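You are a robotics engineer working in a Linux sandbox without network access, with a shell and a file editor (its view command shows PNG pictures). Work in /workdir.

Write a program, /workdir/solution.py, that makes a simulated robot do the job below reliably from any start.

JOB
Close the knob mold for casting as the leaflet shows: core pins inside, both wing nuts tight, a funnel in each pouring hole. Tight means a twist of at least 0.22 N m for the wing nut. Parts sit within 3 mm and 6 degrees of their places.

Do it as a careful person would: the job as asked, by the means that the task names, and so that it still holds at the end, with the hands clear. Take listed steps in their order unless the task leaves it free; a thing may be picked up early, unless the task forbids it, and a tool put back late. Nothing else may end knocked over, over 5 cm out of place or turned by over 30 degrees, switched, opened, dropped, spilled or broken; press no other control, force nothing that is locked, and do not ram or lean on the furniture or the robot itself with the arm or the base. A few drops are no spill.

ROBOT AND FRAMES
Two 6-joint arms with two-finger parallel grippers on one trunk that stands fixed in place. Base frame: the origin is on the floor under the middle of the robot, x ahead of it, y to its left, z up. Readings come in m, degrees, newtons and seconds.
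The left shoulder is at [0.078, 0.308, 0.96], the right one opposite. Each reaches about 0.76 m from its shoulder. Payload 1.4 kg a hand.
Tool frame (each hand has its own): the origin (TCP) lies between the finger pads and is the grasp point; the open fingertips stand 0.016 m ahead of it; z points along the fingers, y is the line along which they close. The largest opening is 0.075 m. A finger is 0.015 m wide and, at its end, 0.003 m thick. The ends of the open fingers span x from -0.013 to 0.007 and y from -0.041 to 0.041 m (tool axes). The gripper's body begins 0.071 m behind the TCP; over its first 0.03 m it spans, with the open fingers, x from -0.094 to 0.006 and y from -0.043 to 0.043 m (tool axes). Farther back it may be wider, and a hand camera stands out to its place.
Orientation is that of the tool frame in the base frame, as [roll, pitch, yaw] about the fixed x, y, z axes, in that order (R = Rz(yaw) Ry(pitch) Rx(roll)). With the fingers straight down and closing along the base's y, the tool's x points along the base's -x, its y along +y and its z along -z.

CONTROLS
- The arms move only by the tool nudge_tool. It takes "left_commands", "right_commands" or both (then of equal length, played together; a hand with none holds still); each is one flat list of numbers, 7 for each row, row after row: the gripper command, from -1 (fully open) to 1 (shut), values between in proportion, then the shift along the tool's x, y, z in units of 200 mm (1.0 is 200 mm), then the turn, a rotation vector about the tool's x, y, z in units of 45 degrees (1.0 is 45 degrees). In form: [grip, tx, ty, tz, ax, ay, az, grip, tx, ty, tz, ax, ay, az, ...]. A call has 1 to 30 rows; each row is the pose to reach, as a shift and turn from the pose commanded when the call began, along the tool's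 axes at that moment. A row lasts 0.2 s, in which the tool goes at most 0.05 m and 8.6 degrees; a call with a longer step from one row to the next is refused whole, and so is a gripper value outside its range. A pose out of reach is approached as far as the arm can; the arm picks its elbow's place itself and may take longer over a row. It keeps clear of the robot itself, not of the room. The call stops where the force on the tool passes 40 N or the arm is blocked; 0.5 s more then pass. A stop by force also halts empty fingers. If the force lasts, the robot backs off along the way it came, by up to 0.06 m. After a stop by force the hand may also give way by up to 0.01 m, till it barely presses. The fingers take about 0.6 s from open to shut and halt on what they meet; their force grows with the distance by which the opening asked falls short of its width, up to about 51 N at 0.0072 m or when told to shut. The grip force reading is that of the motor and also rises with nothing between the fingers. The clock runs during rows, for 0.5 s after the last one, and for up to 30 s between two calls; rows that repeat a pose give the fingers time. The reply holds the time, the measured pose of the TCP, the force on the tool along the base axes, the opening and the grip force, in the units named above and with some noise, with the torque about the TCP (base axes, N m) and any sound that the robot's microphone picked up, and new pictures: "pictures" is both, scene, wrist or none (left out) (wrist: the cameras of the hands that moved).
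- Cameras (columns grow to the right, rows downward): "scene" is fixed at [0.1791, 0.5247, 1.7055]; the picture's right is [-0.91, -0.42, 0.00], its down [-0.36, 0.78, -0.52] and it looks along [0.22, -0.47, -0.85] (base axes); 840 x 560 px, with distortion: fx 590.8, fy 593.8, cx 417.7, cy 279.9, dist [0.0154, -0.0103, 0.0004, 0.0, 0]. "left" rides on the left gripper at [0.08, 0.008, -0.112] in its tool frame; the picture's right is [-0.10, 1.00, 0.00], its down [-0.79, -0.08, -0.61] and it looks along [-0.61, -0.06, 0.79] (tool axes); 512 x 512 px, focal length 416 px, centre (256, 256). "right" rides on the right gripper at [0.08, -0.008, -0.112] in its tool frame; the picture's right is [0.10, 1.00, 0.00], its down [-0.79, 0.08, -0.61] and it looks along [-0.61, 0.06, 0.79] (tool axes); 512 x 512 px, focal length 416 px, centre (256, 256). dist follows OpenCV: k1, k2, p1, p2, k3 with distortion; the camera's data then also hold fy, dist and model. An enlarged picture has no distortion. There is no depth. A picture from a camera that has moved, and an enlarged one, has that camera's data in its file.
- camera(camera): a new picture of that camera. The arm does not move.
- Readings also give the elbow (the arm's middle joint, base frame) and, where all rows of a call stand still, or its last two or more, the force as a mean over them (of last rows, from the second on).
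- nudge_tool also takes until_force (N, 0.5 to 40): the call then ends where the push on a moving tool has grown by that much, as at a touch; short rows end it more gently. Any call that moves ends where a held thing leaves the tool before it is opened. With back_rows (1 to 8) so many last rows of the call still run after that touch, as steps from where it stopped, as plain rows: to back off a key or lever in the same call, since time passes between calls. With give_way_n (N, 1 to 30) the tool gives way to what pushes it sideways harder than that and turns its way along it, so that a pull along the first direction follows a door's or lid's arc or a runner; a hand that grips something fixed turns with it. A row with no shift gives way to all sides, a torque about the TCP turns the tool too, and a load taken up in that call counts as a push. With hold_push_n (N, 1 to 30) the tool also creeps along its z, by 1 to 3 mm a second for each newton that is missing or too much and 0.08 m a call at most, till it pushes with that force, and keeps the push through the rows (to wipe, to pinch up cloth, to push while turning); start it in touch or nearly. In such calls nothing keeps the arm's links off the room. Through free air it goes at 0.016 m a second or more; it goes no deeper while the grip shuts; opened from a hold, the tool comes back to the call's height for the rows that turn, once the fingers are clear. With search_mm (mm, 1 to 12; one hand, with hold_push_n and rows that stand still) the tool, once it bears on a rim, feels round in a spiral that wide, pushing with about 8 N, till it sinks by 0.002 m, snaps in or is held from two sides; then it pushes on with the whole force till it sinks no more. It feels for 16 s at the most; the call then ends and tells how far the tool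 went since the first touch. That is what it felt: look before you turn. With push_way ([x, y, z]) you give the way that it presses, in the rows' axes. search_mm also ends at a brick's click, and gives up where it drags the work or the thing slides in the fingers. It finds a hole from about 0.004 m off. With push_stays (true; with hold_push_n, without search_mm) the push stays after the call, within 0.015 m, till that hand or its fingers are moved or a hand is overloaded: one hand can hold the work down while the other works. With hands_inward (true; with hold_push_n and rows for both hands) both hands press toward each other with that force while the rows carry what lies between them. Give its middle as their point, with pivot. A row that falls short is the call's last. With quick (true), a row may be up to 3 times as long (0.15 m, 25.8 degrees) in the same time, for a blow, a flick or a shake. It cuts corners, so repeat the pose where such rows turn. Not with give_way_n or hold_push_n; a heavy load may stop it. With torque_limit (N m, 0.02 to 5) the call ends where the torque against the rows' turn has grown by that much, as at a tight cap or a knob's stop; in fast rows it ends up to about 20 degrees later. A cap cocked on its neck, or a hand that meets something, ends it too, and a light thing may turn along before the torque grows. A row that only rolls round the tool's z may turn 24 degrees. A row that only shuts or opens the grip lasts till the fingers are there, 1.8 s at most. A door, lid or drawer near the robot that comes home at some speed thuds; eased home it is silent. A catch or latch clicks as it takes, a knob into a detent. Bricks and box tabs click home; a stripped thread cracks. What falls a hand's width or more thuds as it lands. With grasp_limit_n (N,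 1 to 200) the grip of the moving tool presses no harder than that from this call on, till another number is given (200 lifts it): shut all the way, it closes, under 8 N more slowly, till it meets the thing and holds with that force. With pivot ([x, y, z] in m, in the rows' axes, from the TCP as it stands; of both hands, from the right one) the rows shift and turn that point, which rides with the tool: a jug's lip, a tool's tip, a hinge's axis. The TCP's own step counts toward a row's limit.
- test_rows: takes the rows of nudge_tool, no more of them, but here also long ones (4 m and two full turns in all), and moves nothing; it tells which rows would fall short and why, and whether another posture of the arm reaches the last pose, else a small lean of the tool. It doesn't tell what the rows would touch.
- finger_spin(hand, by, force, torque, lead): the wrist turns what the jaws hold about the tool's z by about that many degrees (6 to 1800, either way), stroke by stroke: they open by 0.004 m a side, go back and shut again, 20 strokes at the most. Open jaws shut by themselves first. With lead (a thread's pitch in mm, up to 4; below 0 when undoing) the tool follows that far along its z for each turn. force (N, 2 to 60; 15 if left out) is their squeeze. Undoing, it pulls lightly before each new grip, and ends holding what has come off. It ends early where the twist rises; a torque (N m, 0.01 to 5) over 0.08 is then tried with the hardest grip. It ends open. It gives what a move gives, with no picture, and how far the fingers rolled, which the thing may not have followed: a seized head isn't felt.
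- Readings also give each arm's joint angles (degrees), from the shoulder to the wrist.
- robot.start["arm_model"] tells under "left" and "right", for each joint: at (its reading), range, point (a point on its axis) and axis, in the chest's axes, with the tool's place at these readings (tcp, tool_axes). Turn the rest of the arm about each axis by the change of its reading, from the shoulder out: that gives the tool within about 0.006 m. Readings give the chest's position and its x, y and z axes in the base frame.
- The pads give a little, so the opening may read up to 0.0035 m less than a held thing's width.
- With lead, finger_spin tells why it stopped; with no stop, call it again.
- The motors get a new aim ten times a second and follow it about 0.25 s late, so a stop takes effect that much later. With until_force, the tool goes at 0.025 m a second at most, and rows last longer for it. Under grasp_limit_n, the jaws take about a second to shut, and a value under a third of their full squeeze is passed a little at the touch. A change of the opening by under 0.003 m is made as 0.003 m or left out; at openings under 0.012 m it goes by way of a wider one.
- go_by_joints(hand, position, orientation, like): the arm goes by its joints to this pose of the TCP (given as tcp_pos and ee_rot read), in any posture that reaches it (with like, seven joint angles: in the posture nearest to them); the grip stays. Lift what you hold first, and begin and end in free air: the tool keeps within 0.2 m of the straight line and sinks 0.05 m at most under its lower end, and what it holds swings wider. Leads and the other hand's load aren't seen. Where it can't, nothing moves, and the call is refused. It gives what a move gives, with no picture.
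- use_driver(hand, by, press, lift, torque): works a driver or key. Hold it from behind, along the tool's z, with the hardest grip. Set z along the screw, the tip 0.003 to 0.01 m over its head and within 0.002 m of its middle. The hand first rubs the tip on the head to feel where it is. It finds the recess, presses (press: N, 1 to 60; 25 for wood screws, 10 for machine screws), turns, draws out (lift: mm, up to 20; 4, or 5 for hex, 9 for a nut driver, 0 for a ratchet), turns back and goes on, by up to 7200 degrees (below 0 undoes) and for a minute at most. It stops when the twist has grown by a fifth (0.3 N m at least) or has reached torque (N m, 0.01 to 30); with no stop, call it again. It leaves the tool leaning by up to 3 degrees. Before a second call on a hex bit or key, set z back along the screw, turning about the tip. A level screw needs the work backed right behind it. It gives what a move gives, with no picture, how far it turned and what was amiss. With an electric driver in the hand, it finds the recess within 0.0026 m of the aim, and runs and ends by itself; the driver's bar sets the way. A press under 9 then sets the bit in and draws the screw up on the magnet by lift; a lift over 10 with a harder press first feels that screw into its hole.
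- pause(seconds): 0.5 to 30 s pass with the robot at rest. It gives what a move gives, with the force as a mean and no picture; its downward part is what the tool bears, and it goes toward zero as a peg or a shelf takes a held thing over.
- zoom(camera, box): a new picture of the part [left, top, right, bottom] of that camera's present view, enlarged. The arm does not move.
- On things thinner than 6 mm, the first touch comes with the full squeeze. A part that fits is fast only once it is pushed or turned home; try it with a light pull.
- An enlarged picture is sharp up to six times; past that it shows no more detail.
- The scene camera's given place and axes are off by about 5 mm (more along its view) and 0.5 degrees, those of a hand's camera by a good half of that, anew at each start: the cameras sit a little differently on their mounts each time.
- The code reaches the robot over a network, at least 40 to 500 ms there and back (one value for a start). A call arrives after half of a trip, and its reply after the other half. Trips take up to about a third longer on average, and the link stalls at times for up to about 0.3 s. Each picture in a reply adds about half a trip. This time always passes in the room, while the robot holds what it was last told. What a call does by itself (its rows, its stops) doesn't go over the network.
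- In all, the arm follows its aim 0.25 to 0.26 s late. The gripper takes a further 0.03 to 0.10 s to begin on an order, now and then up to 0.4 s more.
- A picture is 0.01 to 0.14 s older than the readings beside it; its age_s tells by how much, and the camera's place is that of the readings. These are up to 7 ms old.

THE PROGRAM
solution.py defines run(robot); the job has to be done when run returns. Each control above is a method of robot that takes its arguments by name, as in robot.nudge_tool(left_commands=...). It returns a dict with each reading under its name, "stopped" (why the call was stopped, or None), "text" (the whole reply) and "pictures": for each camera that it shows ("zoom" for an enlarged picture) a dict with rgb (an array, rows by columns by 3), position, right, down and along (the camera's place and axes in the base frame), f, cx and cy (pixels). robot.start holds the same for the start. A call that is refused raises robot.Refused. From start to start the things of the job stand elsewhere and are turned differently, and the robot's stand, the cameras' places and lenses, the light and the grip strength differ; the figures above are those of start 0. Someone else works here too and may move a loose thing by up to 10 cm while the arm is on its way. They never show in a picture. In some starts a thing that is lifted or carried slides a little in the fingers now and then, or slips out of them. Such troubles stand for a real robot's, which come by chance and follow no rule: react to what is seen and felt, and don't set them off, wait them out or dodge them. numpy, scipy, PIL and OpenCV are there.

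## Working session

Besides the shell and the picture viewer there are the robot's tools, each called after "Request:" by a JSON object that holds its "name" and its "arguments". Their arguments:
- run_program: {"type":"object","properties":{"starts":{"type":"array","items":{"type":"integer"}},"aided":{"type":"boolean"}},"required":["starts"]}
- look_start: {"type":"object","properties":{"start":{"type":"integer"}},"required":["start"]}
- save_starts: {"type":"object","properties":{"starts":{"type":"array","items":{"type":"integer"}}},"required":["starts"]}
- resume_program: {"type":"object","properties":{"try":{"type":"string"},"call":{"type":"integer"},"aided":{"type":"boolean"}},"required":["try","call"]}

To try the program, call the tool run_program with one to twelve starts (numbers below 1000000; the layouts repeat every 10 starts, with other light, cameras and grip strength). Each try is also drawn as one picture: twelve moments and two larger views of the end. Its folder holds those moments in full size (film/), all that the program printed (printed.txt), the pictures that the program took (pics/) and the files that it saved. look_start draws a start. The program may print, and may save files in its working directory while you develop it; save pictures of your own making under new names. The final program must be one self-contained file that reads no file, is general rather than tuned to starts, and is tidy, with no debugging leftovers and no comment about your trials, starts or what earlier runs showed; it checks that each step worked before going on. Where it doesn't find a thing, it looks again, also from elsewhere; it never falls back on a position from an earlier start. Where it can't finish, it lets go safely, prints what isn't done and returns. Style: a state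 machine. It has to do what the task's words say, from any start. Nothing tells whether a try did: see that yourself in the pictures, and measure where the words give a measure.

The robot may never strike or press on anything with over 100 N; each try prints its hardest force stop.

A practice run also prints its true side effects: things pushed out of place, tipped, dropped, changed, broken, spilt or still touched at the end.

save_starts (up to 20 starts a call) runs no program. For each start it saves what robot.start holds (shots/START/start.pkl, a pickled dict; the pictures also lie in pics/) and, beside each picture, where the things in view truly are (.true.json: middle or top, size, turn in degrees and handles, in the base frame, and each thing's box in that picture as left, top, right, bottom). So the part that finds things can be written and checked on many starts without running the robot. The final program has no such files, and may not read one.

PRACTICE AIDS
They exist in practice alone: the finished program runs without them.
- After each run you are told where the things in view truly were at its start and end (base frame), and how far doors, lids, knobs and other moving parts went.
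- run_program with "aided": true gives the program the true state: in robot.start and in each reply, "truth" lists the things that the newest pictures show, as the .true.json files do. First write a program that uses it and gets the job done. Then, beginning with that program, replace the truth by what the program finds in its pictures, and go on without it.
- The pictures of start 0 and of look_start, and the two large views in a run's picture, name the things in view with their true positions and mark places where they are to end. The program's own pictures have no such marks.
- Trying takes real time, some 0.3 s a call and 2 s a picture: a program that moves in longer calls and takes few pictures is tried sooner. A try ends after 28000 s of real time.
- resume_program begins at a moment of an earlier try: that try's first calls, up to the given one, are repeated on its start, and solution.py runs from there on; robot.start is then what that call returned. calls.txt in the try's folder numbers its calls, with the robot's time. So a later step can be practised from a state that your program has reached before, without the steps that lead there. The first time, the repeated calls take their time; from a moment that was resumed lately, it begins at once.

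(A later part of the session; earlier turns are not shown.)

```bash
cd /workdir && cat src/e_kinds.py src/h_room.py src/i_plan.py
```

```text
# ---------------------------------------------------------------- how each kind of part is held and how it rests

class Grasp:
    """The tool's pose in a part's frame, the part's width there, and how far to open for it.

    Only a final grasp may take the part to its seat. In a rough one the part turns as it likes; that needs a
    given direction of the part to point up."""

    def __init__(self, pose, width, opening, cost=0.0, final=True, up=None):
        self.pose, self.width, self.opening, self.cost, self.final = pose, width, opening, cost, final
        self.rough, self.up = up is not None, up

    def holds(self, opening):
        return (4 * MM if self.rough else self.width - 4.5 * MM) < opening < self.opening - 3 * MM


class Kind:
    """A kind of part: its shape, the turns that leave it unchanged, its grasps and its ways of resting."""

    def __init__(self, name, shape, twins):
        self.name, self.shape = name, shape
        self.twins = np.array([turn(EZ, 2 * np.pi * i / twins) for i in range(twins)])
        self.round = twins > 2
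        self.corners = shape.corners()
        self.middle = (self.corners.min(0) + self.corners.max(0)) / 2
        self.small = np.ptp(self.corners, axis=0).max() < 0.06
        self.grasps, self.rests, self.seats, self.entry = [], [], [], 0.0
        self.proof, self.hues, self.saturations, self.postures = 0.75, (0, 360), (0, 1), [(0, 0)]

    def _offer(self, grasp, spare=2.0):
        points = apply(grasp.pose, gripper_points(grasp.opening))
        if min(hull.distance(points).min() for hull in self.shape.hulls) > spare * MM:
            self.grasps.append(grasp)

    def pinched(self, closing, height, width, depths, pitches, final=56):
        """Add grasps that close along an axis at a height, with the fingertips so deep past that point.

        Those pitched by more than final degrees only serve to move the part elsewhere."""
        down = frame(np.column_stack([np.cross(closing, -EZ), closing, -EZ]), (0, 0, height * MM))
        for depth, pitch, (spare, cost) in product(depths, pitches, ((14, 0), (7, 3))):
            pose = down @ turn(EY, -pitch * DEG) @ shift(z=(depth - 14.5) * MM)
            self._offer(Grasp(pose, width * MM, (width + spare) * MM, cost + 0.25 * (max(depths) - depth),
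                              abs(pitch) <= final))
        return self

    def clasped(self, width, floors, offsets, overlap, slanted=(27, 35, 42, 49)):
        """Add grasps across a block, with the lowest fingertip at a floor and both so far below its top.

        Slanted, rolled and skewed ones reach farther, but the block may turn in them."""
        square = product([0], range(-30, 21, 10), (0, -6, 6, -12, 12))
        skewed = product((0, -8, 8, -16, 16), slanted, (0, -6, 6, -12, 12))
        for (yaw, pitch, roll), (rank, floor), x in product([*square, *skewed], enumerate(floors), offsets):
            opening = min(width + (13 + 0.5 * abs(yaw) if roll else 20), 75)
            open_tips, shut_tips = (np.array([[(u, side * half, 15) for u in (-6, 6)] for side in (-1, 1)]) * MM
                                    for half in (opening / 2 + 3, width / 2))
            pose = turn(EZ, yaw * DEG) @ turn(EX, roll * DEG) @ tool_turn(0, pitch) @ shift(z=-7 * MM)
            pose = shift(x * MM, 0, (floor - 0.42 * abs(roll)) * MM - apply(pose, open_tips)[..., 2].min()) @ pose
            if yaw * roll >= 0 and apply(pose, shut_tips)[..., 2].min(1).max() < self.corners[:, 2].max() - overlap * MM:
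                cost = 1.5 * rank + (abs(roll) + 0.7 * abs(yaw)) / 4 + 3 * abs(x) / max(offsets)
                self._offer(Grasp(pose, width * MM, opening * MM, cost, abs(yaw) < 10 and pitch < 40), 3.5)
        return self

    def scooped(self, slant, height, yaws=range(0, 360, 15)):
        """Add rough grasps for the part lying at a slant, aimed at a height on its axis; at yaw 0 they close across that."""
        rest = self.flattest(self.grounded(slant))
        aim = apply(rest, (0, 0, height * MM)) * (1, 1, 0)
        for yaw, pitch in product(yaws, (-20, 0, 20, 30, 35, 40, 45)):
            width = 2 * np.abs((apply(rest, self.corners) - aim) @ tool_turn(yaw + 90)[:3, 1]).max()
            pose = shift(*aim) @ shift(z=(2.5 + abs(pitch) / 15) * MM) @ tool_turn(yaw + 90, pitch) @ shift(z=-14.5 * MM)
            self._offer(Grasp(inv(rest) @ pose, width, 0.008 * np.ceil(width / 0.008 + 1), 5, False, rest[2, :3]))
        return self

    def flattest(self, T):
        """The pose of a lying part that is free to roll, rolled so that the axis it is pinched along is level."""
        if not self.small or not 25 * DEG < tilt(T) < 155 * DEG:
            return T
        side, axis = unit(np.cross(EZ, T[:3, 2])), T[:3, 2]
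        pinched = frame(np.column_stack([np.cross(side, axis), side, axis]), T[:3, 3])
        return pinched if self.round else pinched @ turn(EZ, np.pi / 2)

    def equals(self, T):
        """All the poses that a part at T could be taken to have."""
        flat = self.flattest(T)
        if self.round:
            return flat @ (self.twins if flat is T else self.twins[::12])
        roll = abs(T[2, 0] - flat[2, 0])
        return np.vstack([P @ self.twins for P in [flat] * int(roll < np.sin(30 * DEG)) + [T] * int(roll > np.sin(6 * DEG))])

    def grounded(self, slant, roll=0.0):
        """The pose of the part, slanted about the x axis, with its lowest point on the origin's level."""
        T = turn(EX, slant * DEG) @ turn(EZ, roll)
        middle = apply(T, self.middle)
        return shift(-middle[0], -middle[1], -apply(T, self.corners)[:, 2].min()) @ T

    def rests_at(self, angle, put=None):
        """Add a way of resting, and the slants at which the part may be let go to end that way."""
        self.rests.append((self.grounded(angle), [(self.grounded(a), abs(a - angle) * DEG) for a in put or (angle,)]))
        return self

    def looks(self, hues, saturations):
        self.hues, self.saturations = hues, saturations

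    def lies(self, postures, proof):
        """Note the slants and rolls at which the part may be found, and how much of its lines must be seen to believe in it."""
        self.postures, self.proof = postures, proof

    def tinted(self, rgb):
        """Which pixels have the part's colour."""
        hue, saturation, value = cv2.split(cv2.cvtColor(rgb / np.float32(255), cv2.COLOR_RGB2HSV))
        return ((hue - self.hues[0]) % 360 <= self.hues[1] - self.hues[0]) & (value > 0.12) \
            & (saturation >= self.saturations[0]) & (saturation <= self.saturations[1])

    def lying(self, spot):
        """Poses, finely enough spaced for a search, in which the part may lie on a spot."""
        poses = []
        for slant, roll in self.postures:
            span = 360 if slant % 180 else 1 if self.round else 180
            poses += [shift(*spot) @ turn(EZ, yaw * DEG) @ self.grounded(slant, roll * DEG)
                      for yaw in range(0, span, 12 if self.small else 4)]
        return poses

    def tumbled(self, spot):
        """Poses of all sorts, for a small part that leans on something at a spot."""
        poses = []
        for slant in np.linspace(0, 180, 10):
            rolls = 1 if self.round else max(1, round(8 * np.sin(slant * DEG)))
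            for roll, yaw in product(np.arange(rolls) * np.pi / rolls, np.arange(18) * np.pi / 9):
                poses.append(shift(*spot) @ turn(EZ, yaw) @ self.grounded(slant, roll))
        return poses

    def goes_to(self, offsets, height, entry):
        """Note the part's places on the base, and how far above them it meets what guides it."""
        self.seats, self.entry = [shift(x * MM, 0, height * MM) for x in offsets], entry * MM
        return self


PINK = Kind('pink mold half', pink_shape(), 2).clasped(56, [7], (0, -22, 22, -43, 43), 7).rests_at(0)
TEAL = Kind('teal mold half', teal_shape(), 2).clasped(56, [6], (0, -22, 22, -43, 43), 8).rests_at(0)
PLATE = Kind('clamp plate', plate_shape(), 2).clasped(50, [-4, 1], (0, -25, 25, -50, 50), 6.3, (27, 35)).rests_at(0)
PIN = Kind('core pin', pin_shape(), 24).pinched(EY, 23.5, 12, [2, 0.5], range(-120, 121, 5)).scooped(90, 15).rests_at(90)
FUNNEL = Kind('funnel', funnel_shape(), 24).pinched(EY, 39, 34, [10], range(-120, 121, 5)).scooped(70, 22.5).rests_at(70)
NUT = Kind('wing nut', nut_shape(), 2).pinched(EY, 6, 17, [4, 1], range(-30, 41, 5))
NUT.pinched(EY, 6, 17, [4], (*range(-130, -30, 10), *range(50, 131, 10)), final=-1)
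NUT.pinched(EX, 17.5, 45, [5, 2], (*range(0, 90, 5), *range(90, 270, 10), *range(270, 360, 5)), final=-1)
NUT.pinched(EX, 14, 45, [3, 1], (*range(70, 131, 5), *range(-130, -69, 5)), final=-1)
NUT.scooped(90, 16, (-15, 15, 165, 195)).scooped(117, 16, (-15, 15, 165, 195))
NUT.rests_at(117, (90, 117)).rests_at(0, (0, 15, -15, 30, -30))
PINK.goes_to([0], POCKET_FLOOR, 4.2)
PIN.goes_to([-CAVITY_X, CAVITY_X], 22.8, 10.4)
TEAL.goes_to([0], 38.7, 5.4)
PLATE.goes_to([0], 66.7, STUD_TOP - 66.7)
NUT.goes_to([-STUD_X, STUD_X], 84.0, STUD_TOP - 84.0)
FUNNEL.goes_to([-CAVITY_X, CAVITY_X], 59.8, 17.0)
PINK.looks((-65, 8), (0.08, 0.55))
TEAL.looks((150, 195), (0.28, 1))
PLATE.looks((-15, 32), (0.18, 0.7))
PIN.lies([(0, 0), (90, 0), (180, 0)], 0.79)
NUT.lies([(0, 0), (90, -18), (90, 18), (117, 0)], 0.66)
FUNNEL.lies([(0, 0), (70, 0), (180, 0)], 0.66)
PARTS = [PINK, PIN, TEAL, PLATE, NUT, FUNNEL]      # in the leaflet's order
BASE = Kind('clamp base', base_shape(), 2)
BOARD = Kind('board', board_shape(), 1)
LEAFLET = Kind('leaflet', leaflet_shape(), 1)


# ---------------------------------------------------------------- what stands on the table

class Thing:
    def __init__(self, kind, pose):
        self.kind, self.pose, self.shape = kind, pose, kind.shape
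        self.seat = None        # its pose on the base, once it is put in

    def middle(self):
        return apply(self.pose, self.kind.middle)

    def corners(self, margin=0.0):
        """The corners of a box around the thing."""
        low, high = self.kind.corners.min(0) - margin, self.kind.corners.max(0) + margin
        return apply(self.pose, list(product(*zip(low, high))))


class Relief:
    """How high things stand over each spot of the table."""

    CELL, ORIGIN, SIZE = 2 * MM, np.array([-0.1, -0.9]), (560, 920)

    def __init__(self, things, board):
        self.board = board
        self.height = np.full(self.SIZE, TABLE_Z, np.float32)
        self.spots = np.stack(np.mgrid[:self.SIZE[0], :self.SIZE[1]], -1) * self.CELL + self.ORIGIN
        ahead, across = np.moveaxis((self.spots - board[:2, 3]) @ board[:2, :2], -1, 0)
        across = np.abs(across)
        self.height[across > np.where(ahead > -0.02, 0.365, 0.42)] = TABLE_Z + 0.08      # whatever stands beside the board
        self.height[across > 0.64] = 2.0                    # the table may end at a wall
        self.height[self.spots[..., 0] < STAND_X] = STAND_Z + 5 * MM
        for thing in things:
            for hull in thing.kind.shape.hulls:
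                self._raise(hull, thing.pose)
        self.grown = [cv2.dilate(self.height, cv2.getStructuringElement(cv2.MORPH_ELLIPSE, (size, size)))
                      for size in (3, 7, 15)]

    def floor(self, height):
        """Take every spot to be filled up to a height."""
        self.grown = [np.maximum(grown, np.float32(height)) for grown in self.grown]

    def _cells(self, points):
        return tuple(np.clip((points[..., k] - float(self.ORIGIN[k])) / self.CELL + 0.5, 0, self.SIZE[k] - 1)
                     .astype(np.int32) for k in range(2))

    def _raise(self, hull, T):
        i, j = self._cells(apply(T, hull.corners))
        window = np.s_[i.min():i.max() + 1, j.min():j.max() + 1]
        normals = hull.planes[:, :3] @ T[:3, :3].T
        up = np.where(np.abs(normals[:, 2]) < 1e-6, 1e-6, normals[:, 2])
        bound = (normals @ T[:3, 3] - hull.planes[:, 3] + 0.3 * MM - self.spots[window] @ normals[:, :2].T) / up
        top, bottom = bound[..., up > 0].min(-1), bound[..., up < 0].max(-1)
        self.height[window] = np.where(top >= bottom, np.maximum(self.height[window], top), self.height[window])

    def top(self, points):
        return self.height[self._cells(np.asarray(points))]

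    def at(self, points, level=0):
        return self.grown[level][self._cells(np.asarray(points))]

    def under(self, view, pixel):
        """The spot that lies just under what a pixel shows."""
        points = view.on_level(pixel, np.arange(0.85, TABLE_Z, -2 * MM)[:, None])
        floor = self.top(points)
        first = np.argmax(points[:, 2] < floor + 10 * MM)
        return np.r_[points[first, :2], floor[first]]

    def lift(self, thing):
        """How far a thing has to be raised to rest on the relief, as far as an error of measurement can explain."""
        points = apply(thing.pose, np.vstack([thing.kind.corners, thing.kind.shape.edges[:, :3]]))
        gaps = points[:, 2] - self.top(points)
        gaps = gaps[gaps > -7 * MM]
        return float(np.clip(-gaps.min(), -6 * MM, 7 * MM)) if len(gaps) else 0.0

    def fall(self, points, way, most):
        """How far points can move along a downward way, or have to go back, to rest on the relief; None if over most."""
        steps = np.arange(-most, most, 0.5 * MM)
        places = points + steps[:, None, None] * way
        sunk = (places[..., 2] < cv2.erode(self.height, np.ones((3, 3), np.uint8))[self._cells(places)]).any(1)
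        return steps[sunk.argmax()] if sunk.any() and not sunk[0] else None

    def gaps(self, poses, points, margins=0.0):
        """For each pose, the least height of its points over the relief, grown by 2, 6 and 14 mm."""
        gaps = np.zeros((len(poses), 3))
        points = np.c_[points, np.ones(len(points))].astype(np.float32)
        for first in range(0, len(poses), 200):
            world = points @ np.asarray(poses[first:first + 200], np.float32)[:, :3].transpose(0, 2, 1)
            i, j = self._cells(world)
            cells, bottom = i * self.SIZE[1] + j, world[..., 2] - np.float32(margins)
            for level, grown in enumerate(self.grown):
                gaps[first:first + 200, level] = (bottom - grown.take(cells)).min(1)
        return gaps

    def crowding(self, poses, opening):
        """A cost for each pose of the hand, infinite where it would touch something."""
        points = gripper_points(opening)
        far = np.linalg.norm(points - (0, 0, 0.015), axis=1) - opening / 2
        margins = 0.04 * np.maximum(far, 0)
        gaps = np.zeros((len(poses), 3))
        for some in (np.s_[::23], np.s_[::1]):
            free = gaps[:, 0] >= 0
            gaps[free] = self.gaps(poses[free], points[some], margins[some])
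        return np.where(gaps[:, 0] < 0, np.inf, 3.0 * (gaps[:, 1] < 0) + 0.7 * (gaps[:, 2] < 0))


# ---------------------------------------------------------------- choosing arm, grasp and way

def strain(arm, poses, opening, rise=25 * MM):
    """A cost for working at each pose of the tool and up to a rise above it, infinite where the arm can't."""
    room = np.minimum(arm.room(poses, opening), arm.chain.room(arm.joints(raised(poses, rise))) + 2 * DEG) / DEG
    lean = np.arccos(np.clip(-poses[..., 2, 2], -1, 1)) / DEG
    return np.where(room < 3, np.inf, np.maximum(14 - room, 0) ** 2 / 40 + (lean / 35) ** 2)


class Station:
    """A place where a part is taken up or let go: for each arm and grasp, the best pose of the tool and its cost."""

    def __init__(self, arms, relief, grasps, poses, costs=0.0, slack=0.0, rise=25 * MM):
        tools = np.asarray(poses)[:, None] @ np.array([grasp.pose for grasp in grasps])
        level = (np.abs(tools[..., 2, 1]) < np.sin(30 * DEG)) & (tools[..., 2, 2] < -np.cos(66 * DEG))
        for i, grasp in enumerate(grasps):
            if grasp.rough:
                level[:, i] &= np.asarray(poses)[:, 2, :3] @ grasp.up > np.cos(30 * DEG)
        table = np.full((len(arms), *level.shape), np.inf)
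        openings = np.array([grasp.opening for grasp in grasps])
        for opening in set(openings):
            asked = level & (openings == opening)
            table[:, asked] = [strain(arm, tools[asked], opening, rise) for arm in arms]
            asked = np.isfinite(table).any(0) & (openings == opening)
            table[:, asked] += relief.crowding(raised(tools[asked], slack), opening)
        table += np.reshape(costs, (-1, 1))
        self.costs, best = table.min(1), table.argmin(1)
        self.tools, self.parts = tools[best, np.arange(len(grasps))], np.asarray(poses)[best]


class Leg:
    """One carry: the arm, its grasp, and the part's pose at the end, which is either its seat or a stop on the mat."""

    def __init__(self, arm, grasp, end, final, cost):
        self.arm, self.grasp, self.end, self.final, self.cost = arm, grasp, end, final, cost
        self.thing = self.start = None      # the part, and its pose at the outset as this grasp sees it


def free_spots(relief, kind, arms):
    """Places on the mat with room for the part: (pose of the spot, its cost), a few turns at each of a few places."""
    x, y, yaw = (a.ravel() for a in np.meshgrid(np.arange(-0.14, 0.14, 0.015), np.arange(-0.3, 0.31, 0.015),
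                                                np.arange(12) * np.pi / 6))
    half = np.ptp(apply(kind.rests[0][0], kind.corners), axis=0)[:2] / 2
    footprint = np.array([(u, v, 0) for u in np.linspace(-1, 1, 13) * half[0] for v in np.linspace(-1, 1, 5) * half[1]])
    spots = np.tile(np.eye(4), (len(x), 1, 1))
    spots[:, :3, :3], spots[:, 0, 3], spots[:, 1, 3] = Rotation.from_euler('z', yaw).as_matrix(), x, y
    on_mat = (np.abs(footprint @ spots[:, :2, :3].transpose(0, 2, 1) + spots[:, None, :2, 3]) < (0.15, 0.32)).all((1, 2))
    spots, yaw = relief.board @ spots[on_mat], yaw[on_mat]
    gaps = relief.gaps(spots, footprint)
    clutter = cv2.GaussianBlur(np.clip(relief.height - MAT_Z, 0, 0.05), (0, 0), 18)[relief._cells(spots[:, :3, 3])]
    chosen = []
    for arm in arms:
        reach = np.linalg.norm(spots[:, :2, 3] - arm.chain.foot[:2], axis=1)
        cost = np.where(gaps[:, 1] < -MM, np.inf, 300 * clutter + (gaps[:, 2] < -MM) + ((reach - 0.39) / 0.08) ** 2)
        for angle in set(yaw):
            left = np.where(yaw == angle, cost, np.inf)
            for _ in range(3):
                best = left.argmin()
                if np.isfinite(left[best]):
                    chosen.append((spots[best], min(0.3 * left[best], 3.0)))
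                left[np.linalg.norm(spots[:, :2, 3] - spots[best, :2, 3], axis=1) < 0.09] = np.inf
    return chosen


def plan_carry(arms, relief, kind, grasps, outset, goal, direct):
    """The first leg of the cheapest way to a station, by way of the mat where need be or where it may not be direct.

    outset is the cost of beginning with each arm and grasp."""
    extra = np.array([grasp.cost for grasp in grasps])
    options = [(goal.costs + (0 if direct else np.inf), goal, True)]
    if (outset + extra + options[0][0]).min() > 9:
        stops = []
        for spot, spot_cost in free_spots(relief, kind, arms):
            for rest, puts in kind.rests:
                take = Station(arms, relief, grasps, kind.equals(spot @ rest))
                poses, costs = zip(*((T, 3 * off) for put, off in puts for T in kind.equals(spot @ put)))
                stops.append((take, take if len(puts) == 1 else Station(arms, relief, grasps, poses, costs), spot_cost + 6))
        for _ in range(3):
            onward = np.min([goal.costs, *(costs for costs, _, _ in options)], axis=0)
            options[1:] = [(put.costs + cost + (take.costs + extra + onward).min(), put, False)
                           for take, put, cost in stops]
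    costs, station, final = min(options, key=lambda option: (outset + extra + option[0]).min())
    total = outset + extra + costs
    best = np.unravel_index(total.argmin(), total.shape)
    if not np.isfinite(total[best]):
        return None
    return Leg(arms[best[0]], grasps[best[1]], station.parts[best], final, float(total[best]))


def plan_push(arms, around, relief, thing):
    """An arm, and its poses before and after a push with shut fingers that leaves a thing easier to take; or None.

    The relief around the thing is without it."""
    kind, start = thing.kind, raised(thing.pose, around.lift(thing))
    middle, corners = apply(start, kind.middle), apply(start, kind.corners)
    outline = np.vstack([kind.corners, kind.shape.edges[::3, :3]])
    extra = np.array([grasp.cost for grasp in kind.grasps])

    def prospect(step):
        stray = (20 if kind.small else 3) * DEG
        ends = [shift(*(middle + step)) @ turn(EZ, yaw) @ shift(*-middle) @ start for yaw in (-stray, 0, stray)]
        far = min(norm((middle + step - arm.chain.foot)[:2]) for arm in arms)
        return np.mean([min((Station(arms, around, kind.grasps, kind.equals(T)).costs + extra).min(), 30 + 200 * abs(far - 0.39))
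                        for T in ends])

    def stances(arm, spot):
        axis = np.cross(unit((middle - arm.chain.foot) * (1, 1, 0)), EZ)
        return np.array([shift(*spot) @ shift(z=lean / 12 * MM) @ turn(axis, lean * DEG) @ tool_turn(yaw) @ shift(z=-15 * MM)
                         for lean in range(0, 49, 8) for yaw in range(0, 360, 15)])

    def borne(way, length):
        """Whether the thing's middle is still over what it rests on, a little past the end of a push."""
        line = middle + (length + 6 * MM) * way + np.outer(np.linspace(-1, 1, 60), np.cross(EZ, way)) * span
        return around.top(line).max() > bottom - 4 * MM

    bottom, span = corners[:, 2].min(), 0.4 * np.ptp(kind.corners[:, 0])
    if kind.small:
        angles, lengths = np.arange(0, 360, 15) * DEG, (0.025, 0.05, 0.08)
    else:
        angles, lengths = heading(start[:3, 0]) + np.arange(4) * np.pi / 2, (0.013, 0.019, 0.025, 0.05)
    best = np.inf, None
    for angle, length in product(angles, lengths):
        way = np.array([np.cos(angle), np.sin(angle), 0])
        path = np.array([shift(*(way * s)) @ start for s in np.arange(5 * MM, length + 0.01, 5 * MM)])
        end = middle + length * way
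        inside = (np.abs(apply(inv(around.board), end)[:2]) < (0.2, 0.36)).all() and end[0] > STAND_X + 0.07
        if not inside or around.gaps(path, outline)[:, 0].min() < -3 * MM or not (kind.small or borne(way, length)):
            continue
        touch = middle - ((middle - corners) @ way).max() * way
        touch[2] = bottom + 2.5 * MM if kind.small else max(around.at(touch - 8 * MM * way, 1) + 2.5 * MM, bottom - 3.5 * MM)
        ways = []
        for arm, spare in product(arms, np.arange(8, 29, 5) * MM):
            firsts, lasts = stances(arm, touch - spare * way), stances(arm, touch + (length - spare + 4 * MM) * way)
            costs = np.maximum(strain(arm, firsts, 0.0), strain(arm, lasts, 0.0))
            stages = (firsts, relief), (raised(firsts, 0.02), relief), ((firsts + lasts) / 2, around), (lasts, around)
            for poses, room in stages:
                costs[costs < np.inf] += 0.3 * room.crowding(poses[costs < np.inf], 0.0)
            ways.append((costs.min() + 70 * spare, (arm, firsts[costs.argmin()], lasts[costs.argmin()])))
        cost, push = min(ways, key=lambda option: option[0])
        if cost < best[0]:
            best = min(best, (cost + 20 * length + prospect(length * way), push), key=lambda option: option[0])
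    return best[1]
```

```bash
cd /workdir && cat src/k_cell.py src/g_arm.py
```

```text
# ---------------------------------------------------------------- the two arms at the table

class Cell:
    """Both arms and all that is known to stand on the table; moves the arms clear of it."""

    def __init__(self, robot):
        self.robot = robot
        self.arms = [Arm(robot, hand) for hand in ('left', 'right')]
        self.base, self.board, self.leaflet = (Thing(kind, shift(0.38, 0.1, MAT_Z)) for kind in (BASE, BOARD, LEAFLET))
        self.things = [self.base, self.board, self.leaflet]
        self.place_board(self.board.pose, known=False)
        self.sightings = []
        self.working = set(self.arms)       # the arms that are not parked

    def relief(self, *without, more=()):
        held = [arm.load[0] for arm in self.arms if arm.load]
        return Relief([t for t in (*self.things, *more) if t not in without and t not in held], self.board.pose)

    def missing(self):
        """The kinds of which a part is still to be found."""
        return [kind for kind in PARTS if sum(thing.kind is kind for thing in self.things) < len(kind.seats)]

    def screen(self, view, *without):
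        """Note in a view which things may hide others."""
        view.screens = [screen for screen in view.screens if not isinstance(screen[0], Thing)] \
            + [(t, t.shape, t.pose, 0.7 * MM) for t in self.things if t not in (self.board, self.leaflet, *without)]
        return view

    # -- moving

    def route(self, arm, T, relief):
        """Joint angles that lead to a pose: up, across and down, no higher than need be."""
        points = gripper_points(round(arm.opening(), 3))[::2]
        if arm.load:
            thing, hold = arm.load
            points = np.vstack([points, apply(hold, thing.kind.corners), apply(hold, thing.kind.shape.edges[::3, :3])])
        start = arm.pose()
        low, high = arm.chain.limits
        best = None
        for lift in np.arange(0, 0.3, 0.025):
            level = min(start[2, 3], T[2, 3]) + lift
            a, b = (raised(P, max(0.0, level - P[2, 3])) for P in (start, T))
            up, down = np.clip(arm.line(start, a), low, high), np.clip(arm.line(T, b), low, high)
            count = int(np.abs(down[-1] - up[-1]).max() / (3 * DEG)) + 2
            bulge = np.sin(np.linspace(0, np.pi, count))[:, None].clip(0) ** 0.6 * (0, 1, -1.3, 0.3, 0, 0)
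            for stretch in np.arange(0, 41, 10) * DEG:
                across = np.clip(np.linspace(up[-1], down[-1], count) + stretch * bulge, low, high)
                poses = arm.pose(across)
                clear = arm.chain.clearance(across, poses)
                if clear.min() >= min(0.1, clear[0], clear[-1]):
                    break
            least = relief.gaps(poses, points)[:, 2].min()
            if best is None or least > best[0]:
                best = least, [*up[:-1], *across[::2], *down[::-1], arm.joints(T)]
            if least > 15 * MM:
                break
        return best[1]

    def move(self, arm, T, relief):
        if self.missing():
            relief.floor(MAT_Z + 0.05)
        for _ in range(3):
            stopped = arm.play(arm.lead(self.route(arm, T, relief)))
            if not stopped or norm(gap(arm.pose(), T)[:3]) < 8 * MM:
                return
            arm.glide(raised(arm.pose(), 0.03))
            if stopped != 'out of reach':
                break
        raise Setback('the arm was stopped on its way')

    def travel(self, arm, T, relief=None):
        """Take an arm to a pose, with the other one out of the way."""
        for other in self.working - {arm}:
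            self.park(other)
        self.working.add(arm)
        self.move(arm, T, relief or self.relief())

    def park(self, arm):
        self.move(arm, arm.berth, self.relief())
        self.working.discard(arm)

    # -- looking

    def outlooks(self, arm, target, distances, relief, pixel=(0, -0.2)):
        """Poses of the tool from which its camera has a point in view."""
        way = arm.mount[:3, :3] @ unit((*pixel, 1))
        poses = np.array([shift(*target) @ tool_turn(yaw, pitch, roll) @ shift(*-(arm.mount[:3, 3] + distance * way))
                          for yaw in range(-180, 180, 20) for pitch in range(-30, 31, 15) for roll in (-25, 0, 25)
                          for distance in distances])
        poses = poses[arm.room(poses) > 8 * DEG]
        points = gripper_points(0.075)[::2]
        return poses[relief.gaps(poses, points)[:, 2] > 30 * MM]

    def sight_base(self, view, starts, radius):
        """The base's pose as one picture has it, or None."""
        fits = []
        for _ in range(2):
            fits += [fit_pose([view], BASE.shape, T, spread(15, 4), 6 * MM)
                     for _, T in search_pose(view, BASE.shape, starts, radius, level=False, keep=4)]
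            fit = max(fits, key=lambda f: f.support * min(f.count, 350), default=None)
            note('sight', fit and (round(fit.support, 2), fit.count))
            if fit is None or fit.support > 0.85:
                break
            starts, radius = [fit.pose @ turn(EZ, angle * DEG) for angle in range(-6, 7, 2)], 0.02
        return fit.pose if fit and fit.support > 0.72 and fit.count > 200 else None

    def place_board(self, T, known=True):
        """Note where the board lies; till it is measured, the leaflet is taken to lean right behind it.
        The arms park beside the board, or straight ahead as long as its place is a guess."""
        self.board.pose = frame(rot(EZ * wrap(heading(T[:3, 0]), np.pi)), (*T[:2, 3], MAT_Z))
        self.leaflet.pose = self.board.pose @ shift(0.18, 0, TABLE_Z - MAT_Z)
        for arm, other in zip(self.arms, self.arms[::-1]):
            foot = arm.chain.foot
            out = unit((0.19, np.clip(T[1, 3] + 0.54 * arm.side - foot[1], -0.15, 0.15) * known, 0))
            arm.berth = shift(*(foot[:2] + 0.23 * out[:2]), 0.97) @ tool_turn(heading(out) / DEG)
            other.fence = arm.berth[1, 3] - 0.19 * arm.side

    def find_base(self, x, y):
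        """Look for the base around a spot of the table."""
        relief = self.relief()
        relief.floor(0.88)
        arm = self.overlook(np.array([x, y, MAT_Z]), relief, 0.37)
        if arm is None:
            return False
        view = arm.picture()
        starts = [shift(x + dx, y + dy, MAT_Z) @ turn(EZ, yaw * DEG)
                  for dx, dy in product(np.arange(-0.14, 0.15, 0.07), repeat=2) for yaw in range(0, 180, 8)]
        T = self.sight_base(view, starts, 0.045)
        if T is None:
            return False
        self.sightings = [(arm, arm.read(), inv(view.pose) @ T)]
        self.base.pose, _ = calibrate(self.arms, self.sightings, frame(levelled(T)[:3, :3], (*T[:2, 3], MAT_Z)))
        self.place_board(self.base.pose @ turn(EZ, np.pi / 2))
        self.working = set(self.arms)
        return True

    def learn(self, arm):
        """Learn where an arm and its camera truly are from pictures of the base."""
        relief = self.relief()
        relief.floor(0.86)
        poses = self.outlooks(arm, self.base.middle(), (0.26, 0.34), relief)
        joints = arm.joints(poses)
        apart = np.full(len(poses), np.inf)
        views, mount, good = [], arm.mount, 0
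        choice = np.abs(joints - np.median(joints, 0)).sum(1).argmin()
        while good < 7 and len(views) < good + 4:
            apart = np.minimum(apart, np.linalg.norm((joints - joints[choice]) * (2, 2, 1.5, 1, 1, 0.6), axis=1))
            self.travel(arm, poses[choice], relief)
            views.append(arm.picture())
            turns = [self.base.pose @ turn(EZ, angle * DEG) for angle in range(-8, 9, 2)]
            T = self.sight_base(views[-1], turns, 0.05 if good < 2 else 0.025)
            if T is not None:
                self.sightings.append((arm, arm.read(), inv(views[-1].pose) @ T))
                self.base.pose, misses = calibrate(self.arms, self.sightings, self.base.pose)
                good = sum(miss < 2 and by is arm for miss, (by, _, _) in zip(misses, self.sightings))
            choice = apart.argmax()
        for view in views:
            view.pose, view.screens = mount, []
        fit = max((fit_pose(views, finger_lines(arm.opening()), shift(*start), spread(3, 0.3), 5 * MM, None, np.eye(4))
                   for start in 4 * MM * np.vstack([np.eye(3), -np.eye(3)])), key=lambda f: f.support)
        arm.mount = shift(*-fit.pose[:3, 3]) @ mount
        self.base.pose, _ = calibrate(self.arms, self.sightings, self.base.pose)
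        note(arm.hand, 'mount', fit.support, gap(fit.pose, np.eye(4)), (arm.errors[:6] / DEG).round(1).tolist(), arm.errors[6:], _.round(1).tolist())
        return good >= 4

    def overlook(self, target, relief, distance=0.3, avoid=()):
        """Bring a camera over a point, as steeply as may be but not from the directions to avoid; returns its arm."""
        options = []
        for arm in self.arms:
            poses = self.outlooks(arm, target, (distance,), relief)
            rays = unit((poses @ arm.mount)[:, :3, 3] - target)
            cost = np.arccos(rays[:, 2]) + 0.3 * np.arccos(-poses[:, 2, 2]) + 0.15 * (arm not in self.working) \
                + 0.05 * np.abs(arm.joints(poses) - arm.read()).sum(1) + 2 * np.maximum(20 * DEG - arm.room(poses), 0)
            for eye in avoid:
                cost += 2 * np.maximum(35 * DEG - np.arccos(np.clip(rays @ unit(eye - target), -1, 1)), 0)
            if len(poses):
                options.append((cost.min(), arm, poses[cost.argmin()]))
        if not options:
            return None
        _, arm, T = min(options, key=lambda option: option[0])
        with suppress(Setback):         # a picture from where the arm has got to will do
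            self.travel(arm, T, relief)
        return arm

    def seated(self, *kinds):
        return [thing for thing in self.things if thing.seat is not None and thing.kind in kinds]

    def free_seats(self, kind):
        """The empty places for a kind of part, lined up with the parts that it has to fit."""
        under = {thing.kind: flat(thing.seat) for thing in self.seated(PINK, TEAL, PLATE)}
        first, second, share = {PIN: (PINK, PINK, 0), TEAL: (PINK, PINK, 0), PLATE: (BASE, TEAL, 0.4),
                                FUNNEL: (PLATE, TEAL, 0.3)}.get(kind, (BASE, BASE, 0))
        a, b = under.get(first, np.eye(4)), under.get(second, np.eye(4))
        return [moved(a, share * gap(b, a)) @ seat for seat in kind.seats
                if all(norm(gap(seat, thing.seat)[:2]) > 0.01 for thing in self.seated(kind))]

    def due(self):
        """The kind of part that the leaflet asks for next."""
        return next((kind for kind in PARTS if self.free_seats(kind)), None)

    def on_mold(self, point, margin=0.0):
        return (np.abs(apply(inv(self.base.pose), point)[:2]) < BASE.corners.max(0)[:2] + margin).all()

    def mold(self):
        """The base and all that keeps still on it, as one shape."""
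        shape = Shape().join(BASE.shape, np.eye(4))
        for thing in self.seated(PINK, PIN, TEAL, PLATE, FUNNEL):
            shape.join(thing.kind.shape, thing.seat)
        return shape

    def move_base(self, T):
        self.base.pose = T
        for thing in self.seated(*PARTS):
            thing.pose = T @ thing.seat

    def spot_mold(self, views, radius=0.0, doubt=5.0):
        """Measure where the mold stands."""
        shape, start = self.mold(), self.base.pose
        for view in views:
            self.screen(view, self.base, *self.seated(PINK, PIN, TEAL, PLATE, FUNNEL))
        prior = spread(doubt * np.array([1, 1, 0.6]), doubt * np.array([0.2, 0.2, 0.6]))
        starts = [start]
        if radius:
            turns = [start @ turn(EZ, angle * DEG) for angle in range(-6, 7, 2)]
            starts = [T for _, T in search_pose(views[0], shape, turns, radius, keep=2)]
        fit = best_of(fit_pose(views, shape, T, prior, min(3, 1 + doubt) * MM) for T in starts)
        note('mold', fit.support, fit.count, gap(fit.pose, start), when=fit.support < 0.75 or fit.count < 150 or norm(gap(fit.pose, start)[:3]) > 2.5 * MM)
        if fit.support > 0.55:
            self.move_base(fit.pose)
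        for view in views:
            self.screen(view)
        return fit.support > 0.55

    def find_mold(self):
        """Look for the mold from above, where it stood and round about; a new place takes a second look.
        Returns the arm that sees it."""
        shape, eyes, before = self.mold(), [], self.base.pose
        for _ in range(6):
            relief = self.relief()
            relief.floor(MAT_Z + 0.11)
            arm = self.overlook(self.base.middle(), relief, 0.3, eyes)
            if arm is None:
                break
            view = arm.picture()
            eyes.append(view.pose[:3, 3])
            if self.spot_mold([view], 0.02):
                return arm
            starts = [shift(x, y) @ before @ turn(EZ, yaw * DEG) for x, y in product((-0.07, 0, 0.07), repeat=2)
                      for yaw in range(-48, 49, 6)]
            self.screen(view, self.base, *self.seated(*PARTS))
            fit = best_of(fit_pose([view], shape, T, spread((15, 15, 3), (1, 1, 4)), 6 * MM)
                          for _, T in search_pose(view, shape, starts, 0.045, keep=4))
            self.move_base(fit.pose if fit.support > 0.55 else before)
        raise Setback('the mold is not to be found')

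    def spot_load(self, arm, view, fresh=False):
        """Measure how the thing in the fingers sits. Its distance is the least sure, so that is kept unless it slid."""
        thing, hold = arm.load
        tool = arm.pose()
        before = thing.pose = tool @ hold
        if thing.kind in (PINK, TEAL):
            thing.shape = thing.kind.shape.squeezed(min(arm.opening() / MM + 0.2, 53.3) / 56)
        prior = spread((3, 1.5, 3), (3, 5, 3), tool[:3, :3])
        fit = fit_pose([view], thing.shape, before, prior, 2 * MM, thing)
        for pitches, rolls in ((range(-8, 9, 4), [0]), (range(-60, 61, 6), range(-18, 19, 6))):
            if fit.support < 0.75 or fresh and len(rolls) == 1:
                poses = [tool @ turn(EY, a * DEG) @ turn(EX, b * DEG) @ hold for a in pitches for b in rolls]
                if not thing.kind.small:
                    skew = rotvec(aligning(hold[:3, 1], EY * np.sign(hold[1, 1])))
                    poses += [tool @ shift(z=7 * MM) @ turn(skew, share) @ shift(z=-7 * MM) @ hold
                              for share in np.linspace(0, 1, int(norm(skew) / (2.5 * DEG)) + 1)[1:]]
                found = search_pose(view, thing.shape, poses, 8 * MM, thing, level=False, keep=3)
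                fit = best_of([fit, *(fit_pose([view], thing.shape, T, prior, 3 * MM, thing) for _, T in found)])
        slid = np.linalg.norm(view.project(apply(fit.pose, thing.kind.corners))
                              - view.project(apply(before, thing.kind.corners)), axis=1).mean() / view.scale(thing.middle())
        note('load', fit.support, fit.count, slid / MM, (gap(fit.pose, before).reshape(2, 3) @ tool[:3, :3]).ravel(), when=slid > 0.5 * MM or fit.support < 0.75)
        if fit.support < 0.45:
            return False
        if fresh or slid > 0.5 * MM or not thing.kind.small:
            ray = unit(thing.middle() - view.pose[:3, 3])
            deeper = ray * np.dot(apply(fit.pose, thing.kind.middle) - thing.middle(), ray)
            thing.pose = shift(*(-0.5 * deeper * (thing.kind.small and slid < 2.5 * MM))) @ fit.pose
            arm.load = thing, inv(tool) @ thing.pose
        return True


# ---------------------------------------------------------------- one arm

class Setback(Exception):
    """A step did not work out."""


class Arm:
    """An arm and its camera. Poses are true ones; joint angles are as the motors read them."""

    MOUNTS = {'left': ((-28.45, -31.38, 91.8), (80.3, 7.9, -111.6)),
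              'right': ((-30.56, -27.78, 81.12), (80.3, -7.9, -111.0))}
    SWING = np.array([1.3, 2.0, 1.8, 1.8, 1.8, 1.8]) * DEG       # enough to take up a joint's friction and play
    FRICTION = np.array([0.22, 0.8, 0.52, 0.41, 0.41, 0.36]) * DEG       # how far a motor trails its aim
    STIFFNESS = np.array([80, 80, 80, 10, 10, 10])               # N m to the radian

    def __init__(self, robot, hand):
        self.robot, self.hand = robot, hand
        self.chain = Chain(robot.start, hand)
        self.reply = robot.start
        self.errors = np.zeros(12)      # joint offsets, shift of the foot, turn of the tool
        self.mount = frame(rot(np.array(self.MOUNTS[hand][0]) * DEG), np.array(self.MOUNTS[hand][1]) * MM)
        self.given_mount = inv(self.reading()) @ camera_pose(robot.start['pictures'][hand])
        self.aim = self.read()          # the joints as last commanded
        self.aim_gain = np.full(6, 0.5)     # how readily that is corrected by where the motors come to stand
        self.friction = self.FRICTION
        self.grip = -1.0
        self.load = None                # the thing in the fingers, and its pose in the tool's frame
        self.side = np.sign(self.chain.foot[1])
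        self.berth = self.fence = None  # the tool's pose when parked, and the y at which the other arm's room begins

    # -- readings

    def value(self, name):
        return np.array(self.reply[f'{self.hand}_{name}'], float)

    def reading(self):
        return frame(Rotation.from_euler('xyz', self.value('ee_rot'), degrees=True).as_matrix(), self.value('tcp_pos'))

    def read(self):
        return self.chain.solve(self.reading())

    def opening(self):
        return float(self.value('opening'))

    def pose(self, q=None):
        q, e = self.read() if q is None else q, self.errors
        return shift(*e[6:9]) @ self.chain.pose(q + e[:6]) @ frame(rot(e[9:]))

    def joints(self, T):
        e = self.errors
        return self.chain.solve(shift(*-e[6:9]) @ T @ frame(rot(-e[9:])), Chain.LEAST_BEND + e[2]) - e[:6]

    def room(self, T, opening=0.05):
        """How far (radians) the arm is from a joint's limit, or from meeting the robot, at each pose."""
        q = self.joints(T)
        limits = np.minimum(self.chain.room(q), self.chain.room(q + self.errors[:6]))
        across = np.min([self.side * (T[..., 1, 3] - back * T[..., 1, 2] - self.fence) for back in (0, 0.17)], axis=0)
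        gaps = np.min([self.chain.clearance(q, T) - 0.085, self.chain.headroom(q, opening), across], axis=0)
        return np.minimum(limits, gaps / 0.15)

    # -- pictures

    def snap(self, points):
        """A picture from the hand as the robot gives it, enlarged to the given points, if any."""
        if points is not None:
            pixels = np.clip(View(self.robot.start['pictures'][self.hand], self.pose() @ self.mount).project(points), 0, 511)
            side = float(np.clip(np.ptp(pixels, axis=0).max(), 96, 512))
            corner = np.clip((pixels.min(0) + pixels.max(0) - side) / 2, 0, 512 - side)
            if side < 440:
                return self.robot.zoom(camera=self.hand, box=[int(v) for v in (*corner, *(corner + side))])['pictures']['zoom']
        return self.robot.camera(camera=self.hand)['pictures'][self.hand]

    def picture(self, points=None):
        """A view from the hand at rest; the hand itself is noted as being in the way."""
        for _ in range(3):
            picture = self.snap(points)
            since = gap(camera_pose(picture), self.reading() @ self.given_mount)
            if norm(since[:3]) < 3 * MM and norm(since[3:]) < 0.3 * DEG:
                break
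            note('unrest', since)
            self.reply = self.robot.pause(seconds=1.0)
        view = View(picture, self.pose() @ self.mount)
        view.screens.append((self, gripper_solids(self.opening()), self.pose(), 1.0 * MM))
        return view

    # -- motion

    def follow(self, motor, aim):
        """Where the motors come to stand for an aim."""
        return np.clip(motor, aim - self.friction, aim + self.friction)

    def send(self, steps, **options):
        """One call, with a row for each step (a pose in the frame of the tool as last commanded)."""
        rows = [(self.grip, *(step[:3, 3] / 0.2), *(rotvec(step[:3, :3]) / (45 * DEG))) for step in steps]
        self.reply = self.robot.nudge_tool(**{f'{self.hand}_commands': np.ravel(rows).tolist()}, **options)
        if self.load and 'left the tool' in (self.reply['stopped'] or ''):
            self.lost_track()
            raise Setback(f'the {self.load[0].kind.name} slipped out of the fingers')
        return self.reply['stopped']

    def play(self, aims, free=True, **options):
        """Run through aims for the joints, one to a row. Returns why the run was stopped, if it was."""
        rows, last = [], self.aim
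        pace = 3 if options.get('quick') else 1
        for q in aims:
            way = gap(self.chain.pose(q), self.chain.pose(last)) / pace
            angle = max(norm(way[3:]), np.abs(q - last).max() / pace)
            count = int(max(1, np.ceil(norm(way[:3]) / 0.045), np.ceil(angle / (8 * DEG))))
            rows += [last + (q - last) * (i + 1) / count for i in range(count)]
            last = q
        motor, side = self.read(), np.zeros(6)
        for first in range(0, len(rows), 30):
            back = inv(self.chain.pose(self.aim))
            stopped = self.send([back @ self.chain.pose(q) for q in rows[first:first + 30]], **options)
            if stopped or 'out of reach' in self.reply['text']:
                self.lost_track()
                return stopped or 'out of reach'
            for self.aim in rows[first:first + 30]:
                before, motor = motor, self.follow(motor, self.aim)
                side = np.where(motor != before, np.sign(motor - before), side)
        if free:
            self.adapt(side, np.abs(side) * (motor - self.read()))
        return None

    def adapt(self, side, miss):
        """Correct aim and friction by how far the motors, having come from these sides, stand from where they should."""
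        steady = self.aim_gain < 0.3
        if (steady & (np.abs(miss) > 2 * DEG)).any():       # that is believed only if it comes again
            self.aim_gain[:] = 0.6
            return
        self.aim = self.aim - self.aim_gain * miss
        change = 0.12 * side * np.clip(miss, -0.5 * DEG, 0.5 * DEG) * steady
        self.friction = np.clip(self.friction + change, 0.6 * self.FRICTION, 1.35 * self.FRICTION)
        self.aim_gain = np.where(side != 0, np.maximum(0.55 * self.aim_gain, 0.2), self.aim_gain)

    def lost_track(self):
        self.aim = self.read()
        self.aim_gain = np.full(6, 0.9)

    def lead(self, path):
        """The aims that take the joints along a path, in spite of their friction."""
        motor, aim, aims = self.read(), self.aim, []
        for q in path:
            aim = np.where(np.abs(q - motor) > 0.04 * DEG, q + np.sign(q - motor) * self.friction, aim)
            motor = self.follow(motor, aim)
            aims.append(aim)
        return aims

    def sides(self, T):
        """The way that each joint turns on the way down to a pose; idle ones turn so as to undo each other."""
        q = self.joints(T)
        down, jacobian = q - self.joints(raised(T, 0.02)), self.chain.jacobian(q)
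        sides = np.where(down < 0, -1.0, 1.0)
        sides[[0, 4, 5]] = 1, -np.sign(jacobian[:3, 0] @ jacobian[:3, 4]), 1
        return sides

    def stroke(self, T, sides, height=20 * MM, **options):
        """Swing up and come down to a pose, with each joint coming from its side: this repeats closely."""
        q, over = self.joints(T), self.joints(raised(T, height))
        path = [over - sides * self.SWING] * 2 + [over - sides * self.SWING / 2, over, (over + q) / 2, q]
        rise = self.lead([over, over]) if self.pose()[2, 3] < T[2, 3] + height / 2 else []
        return self.play(rise + [p + sides * self.friction for p in path], **options)

    def bear(self, T, forces):
        """Go to a pose and push down there with some forces in turn."""
        q = self.joints(T)
        return self.play(self.lead([q])[0] - np.outer(forces, self.chain.jacobian(q)[2] / self.STIFFNESS), free=False)

    def line(self, a, b, step=25 * MM):
        """Joint angles along the straight line between two poses, without the first."""
        way = gap(b, a)
        count = int(max(1, np.ceil(norm(way[:3]) / step), np.ceil(norm(way[3:]) / (5 * DEG))))
        return list(self.joints(np.array([moved(a, way * (i + 1) / count) for i in range(count)])))

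    def glide(self, T, step=25 * MM, **options):
        return self.play(self.lead(self.line(self.pose(), T, step)), **options)

    def reach(self, T, within=1.0 * MM, tries=3):
        """Glide to a pose in free air, and again while it is missed."""
        for _ in range(tries):
            if self.glide(T, 12 * MM):
                return False
            if norm(gap(self.pose(), T)[:3]) < within:
                return True
        return False

    def set_opening(self, opening, **options):
        self.grip = float(np.clip(1 - 2 * opening / 0.075, -1, 1))
        return self.play([self.aim], free=False, **options)


def calibrate(arms, sightings, landmark):
    """Fit the arms' errors and a level landmark's place to sightings (arm, joints, pose in the camera's frame).

    Returns the landmark's pose and how badly each sighting fits."""
    doubt = np.r_[np.tile(np.r_[np.full(6, 2 * DEG), 5 * MM, 5 * MM, 12 * MM, np.full(3, 0.7 * DEG)], len(arms)), 1, 1, 1]

    def misses(x):
        for arm, errors in zip(arms, x[:-3].reshape(-1, 12)):
            arm.errors = errors
        place = moved(landmark, np.r_[x[-3:-1], 0, 0, 0, x[-1]])
        return np.array([gap(arm.pose(q) @ arm.mount @ seen, place) for arm, q, seen in sightings]) \
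            / np.repeat([1.5 * MM, 0.35 * DEG], 3)

    x = np.r_[np.concatenate([arm.errors for arm in arms]), 0, 0, 0]
    for tolerance in (1e4, 1e4, 4, 4, 4):
        miss = misses(x)
        slope = np.stack([(misses(x + 1e-5 * e) - miss) / 1e-5 for e in np.eye(len(x))], -1)
        weight = (1 + (miss ** 2).mean(1) / tolerance) ** -0.5
        A, b = (slope * weight[:, None, None]).reshape(-1, len(x)), (miss * weight[:, None]).ravel()
        x = x - np.linalg.solve(A.T @ A + np.diag(doubt ** -2.0), A.T @ b + x / doubt ** 2)
    return moved(landmark, np.r_[x[-3:-1], 0, 0, 0, x[-1]]), np.sqrt((misses(x) ** 2).mean(1))
```

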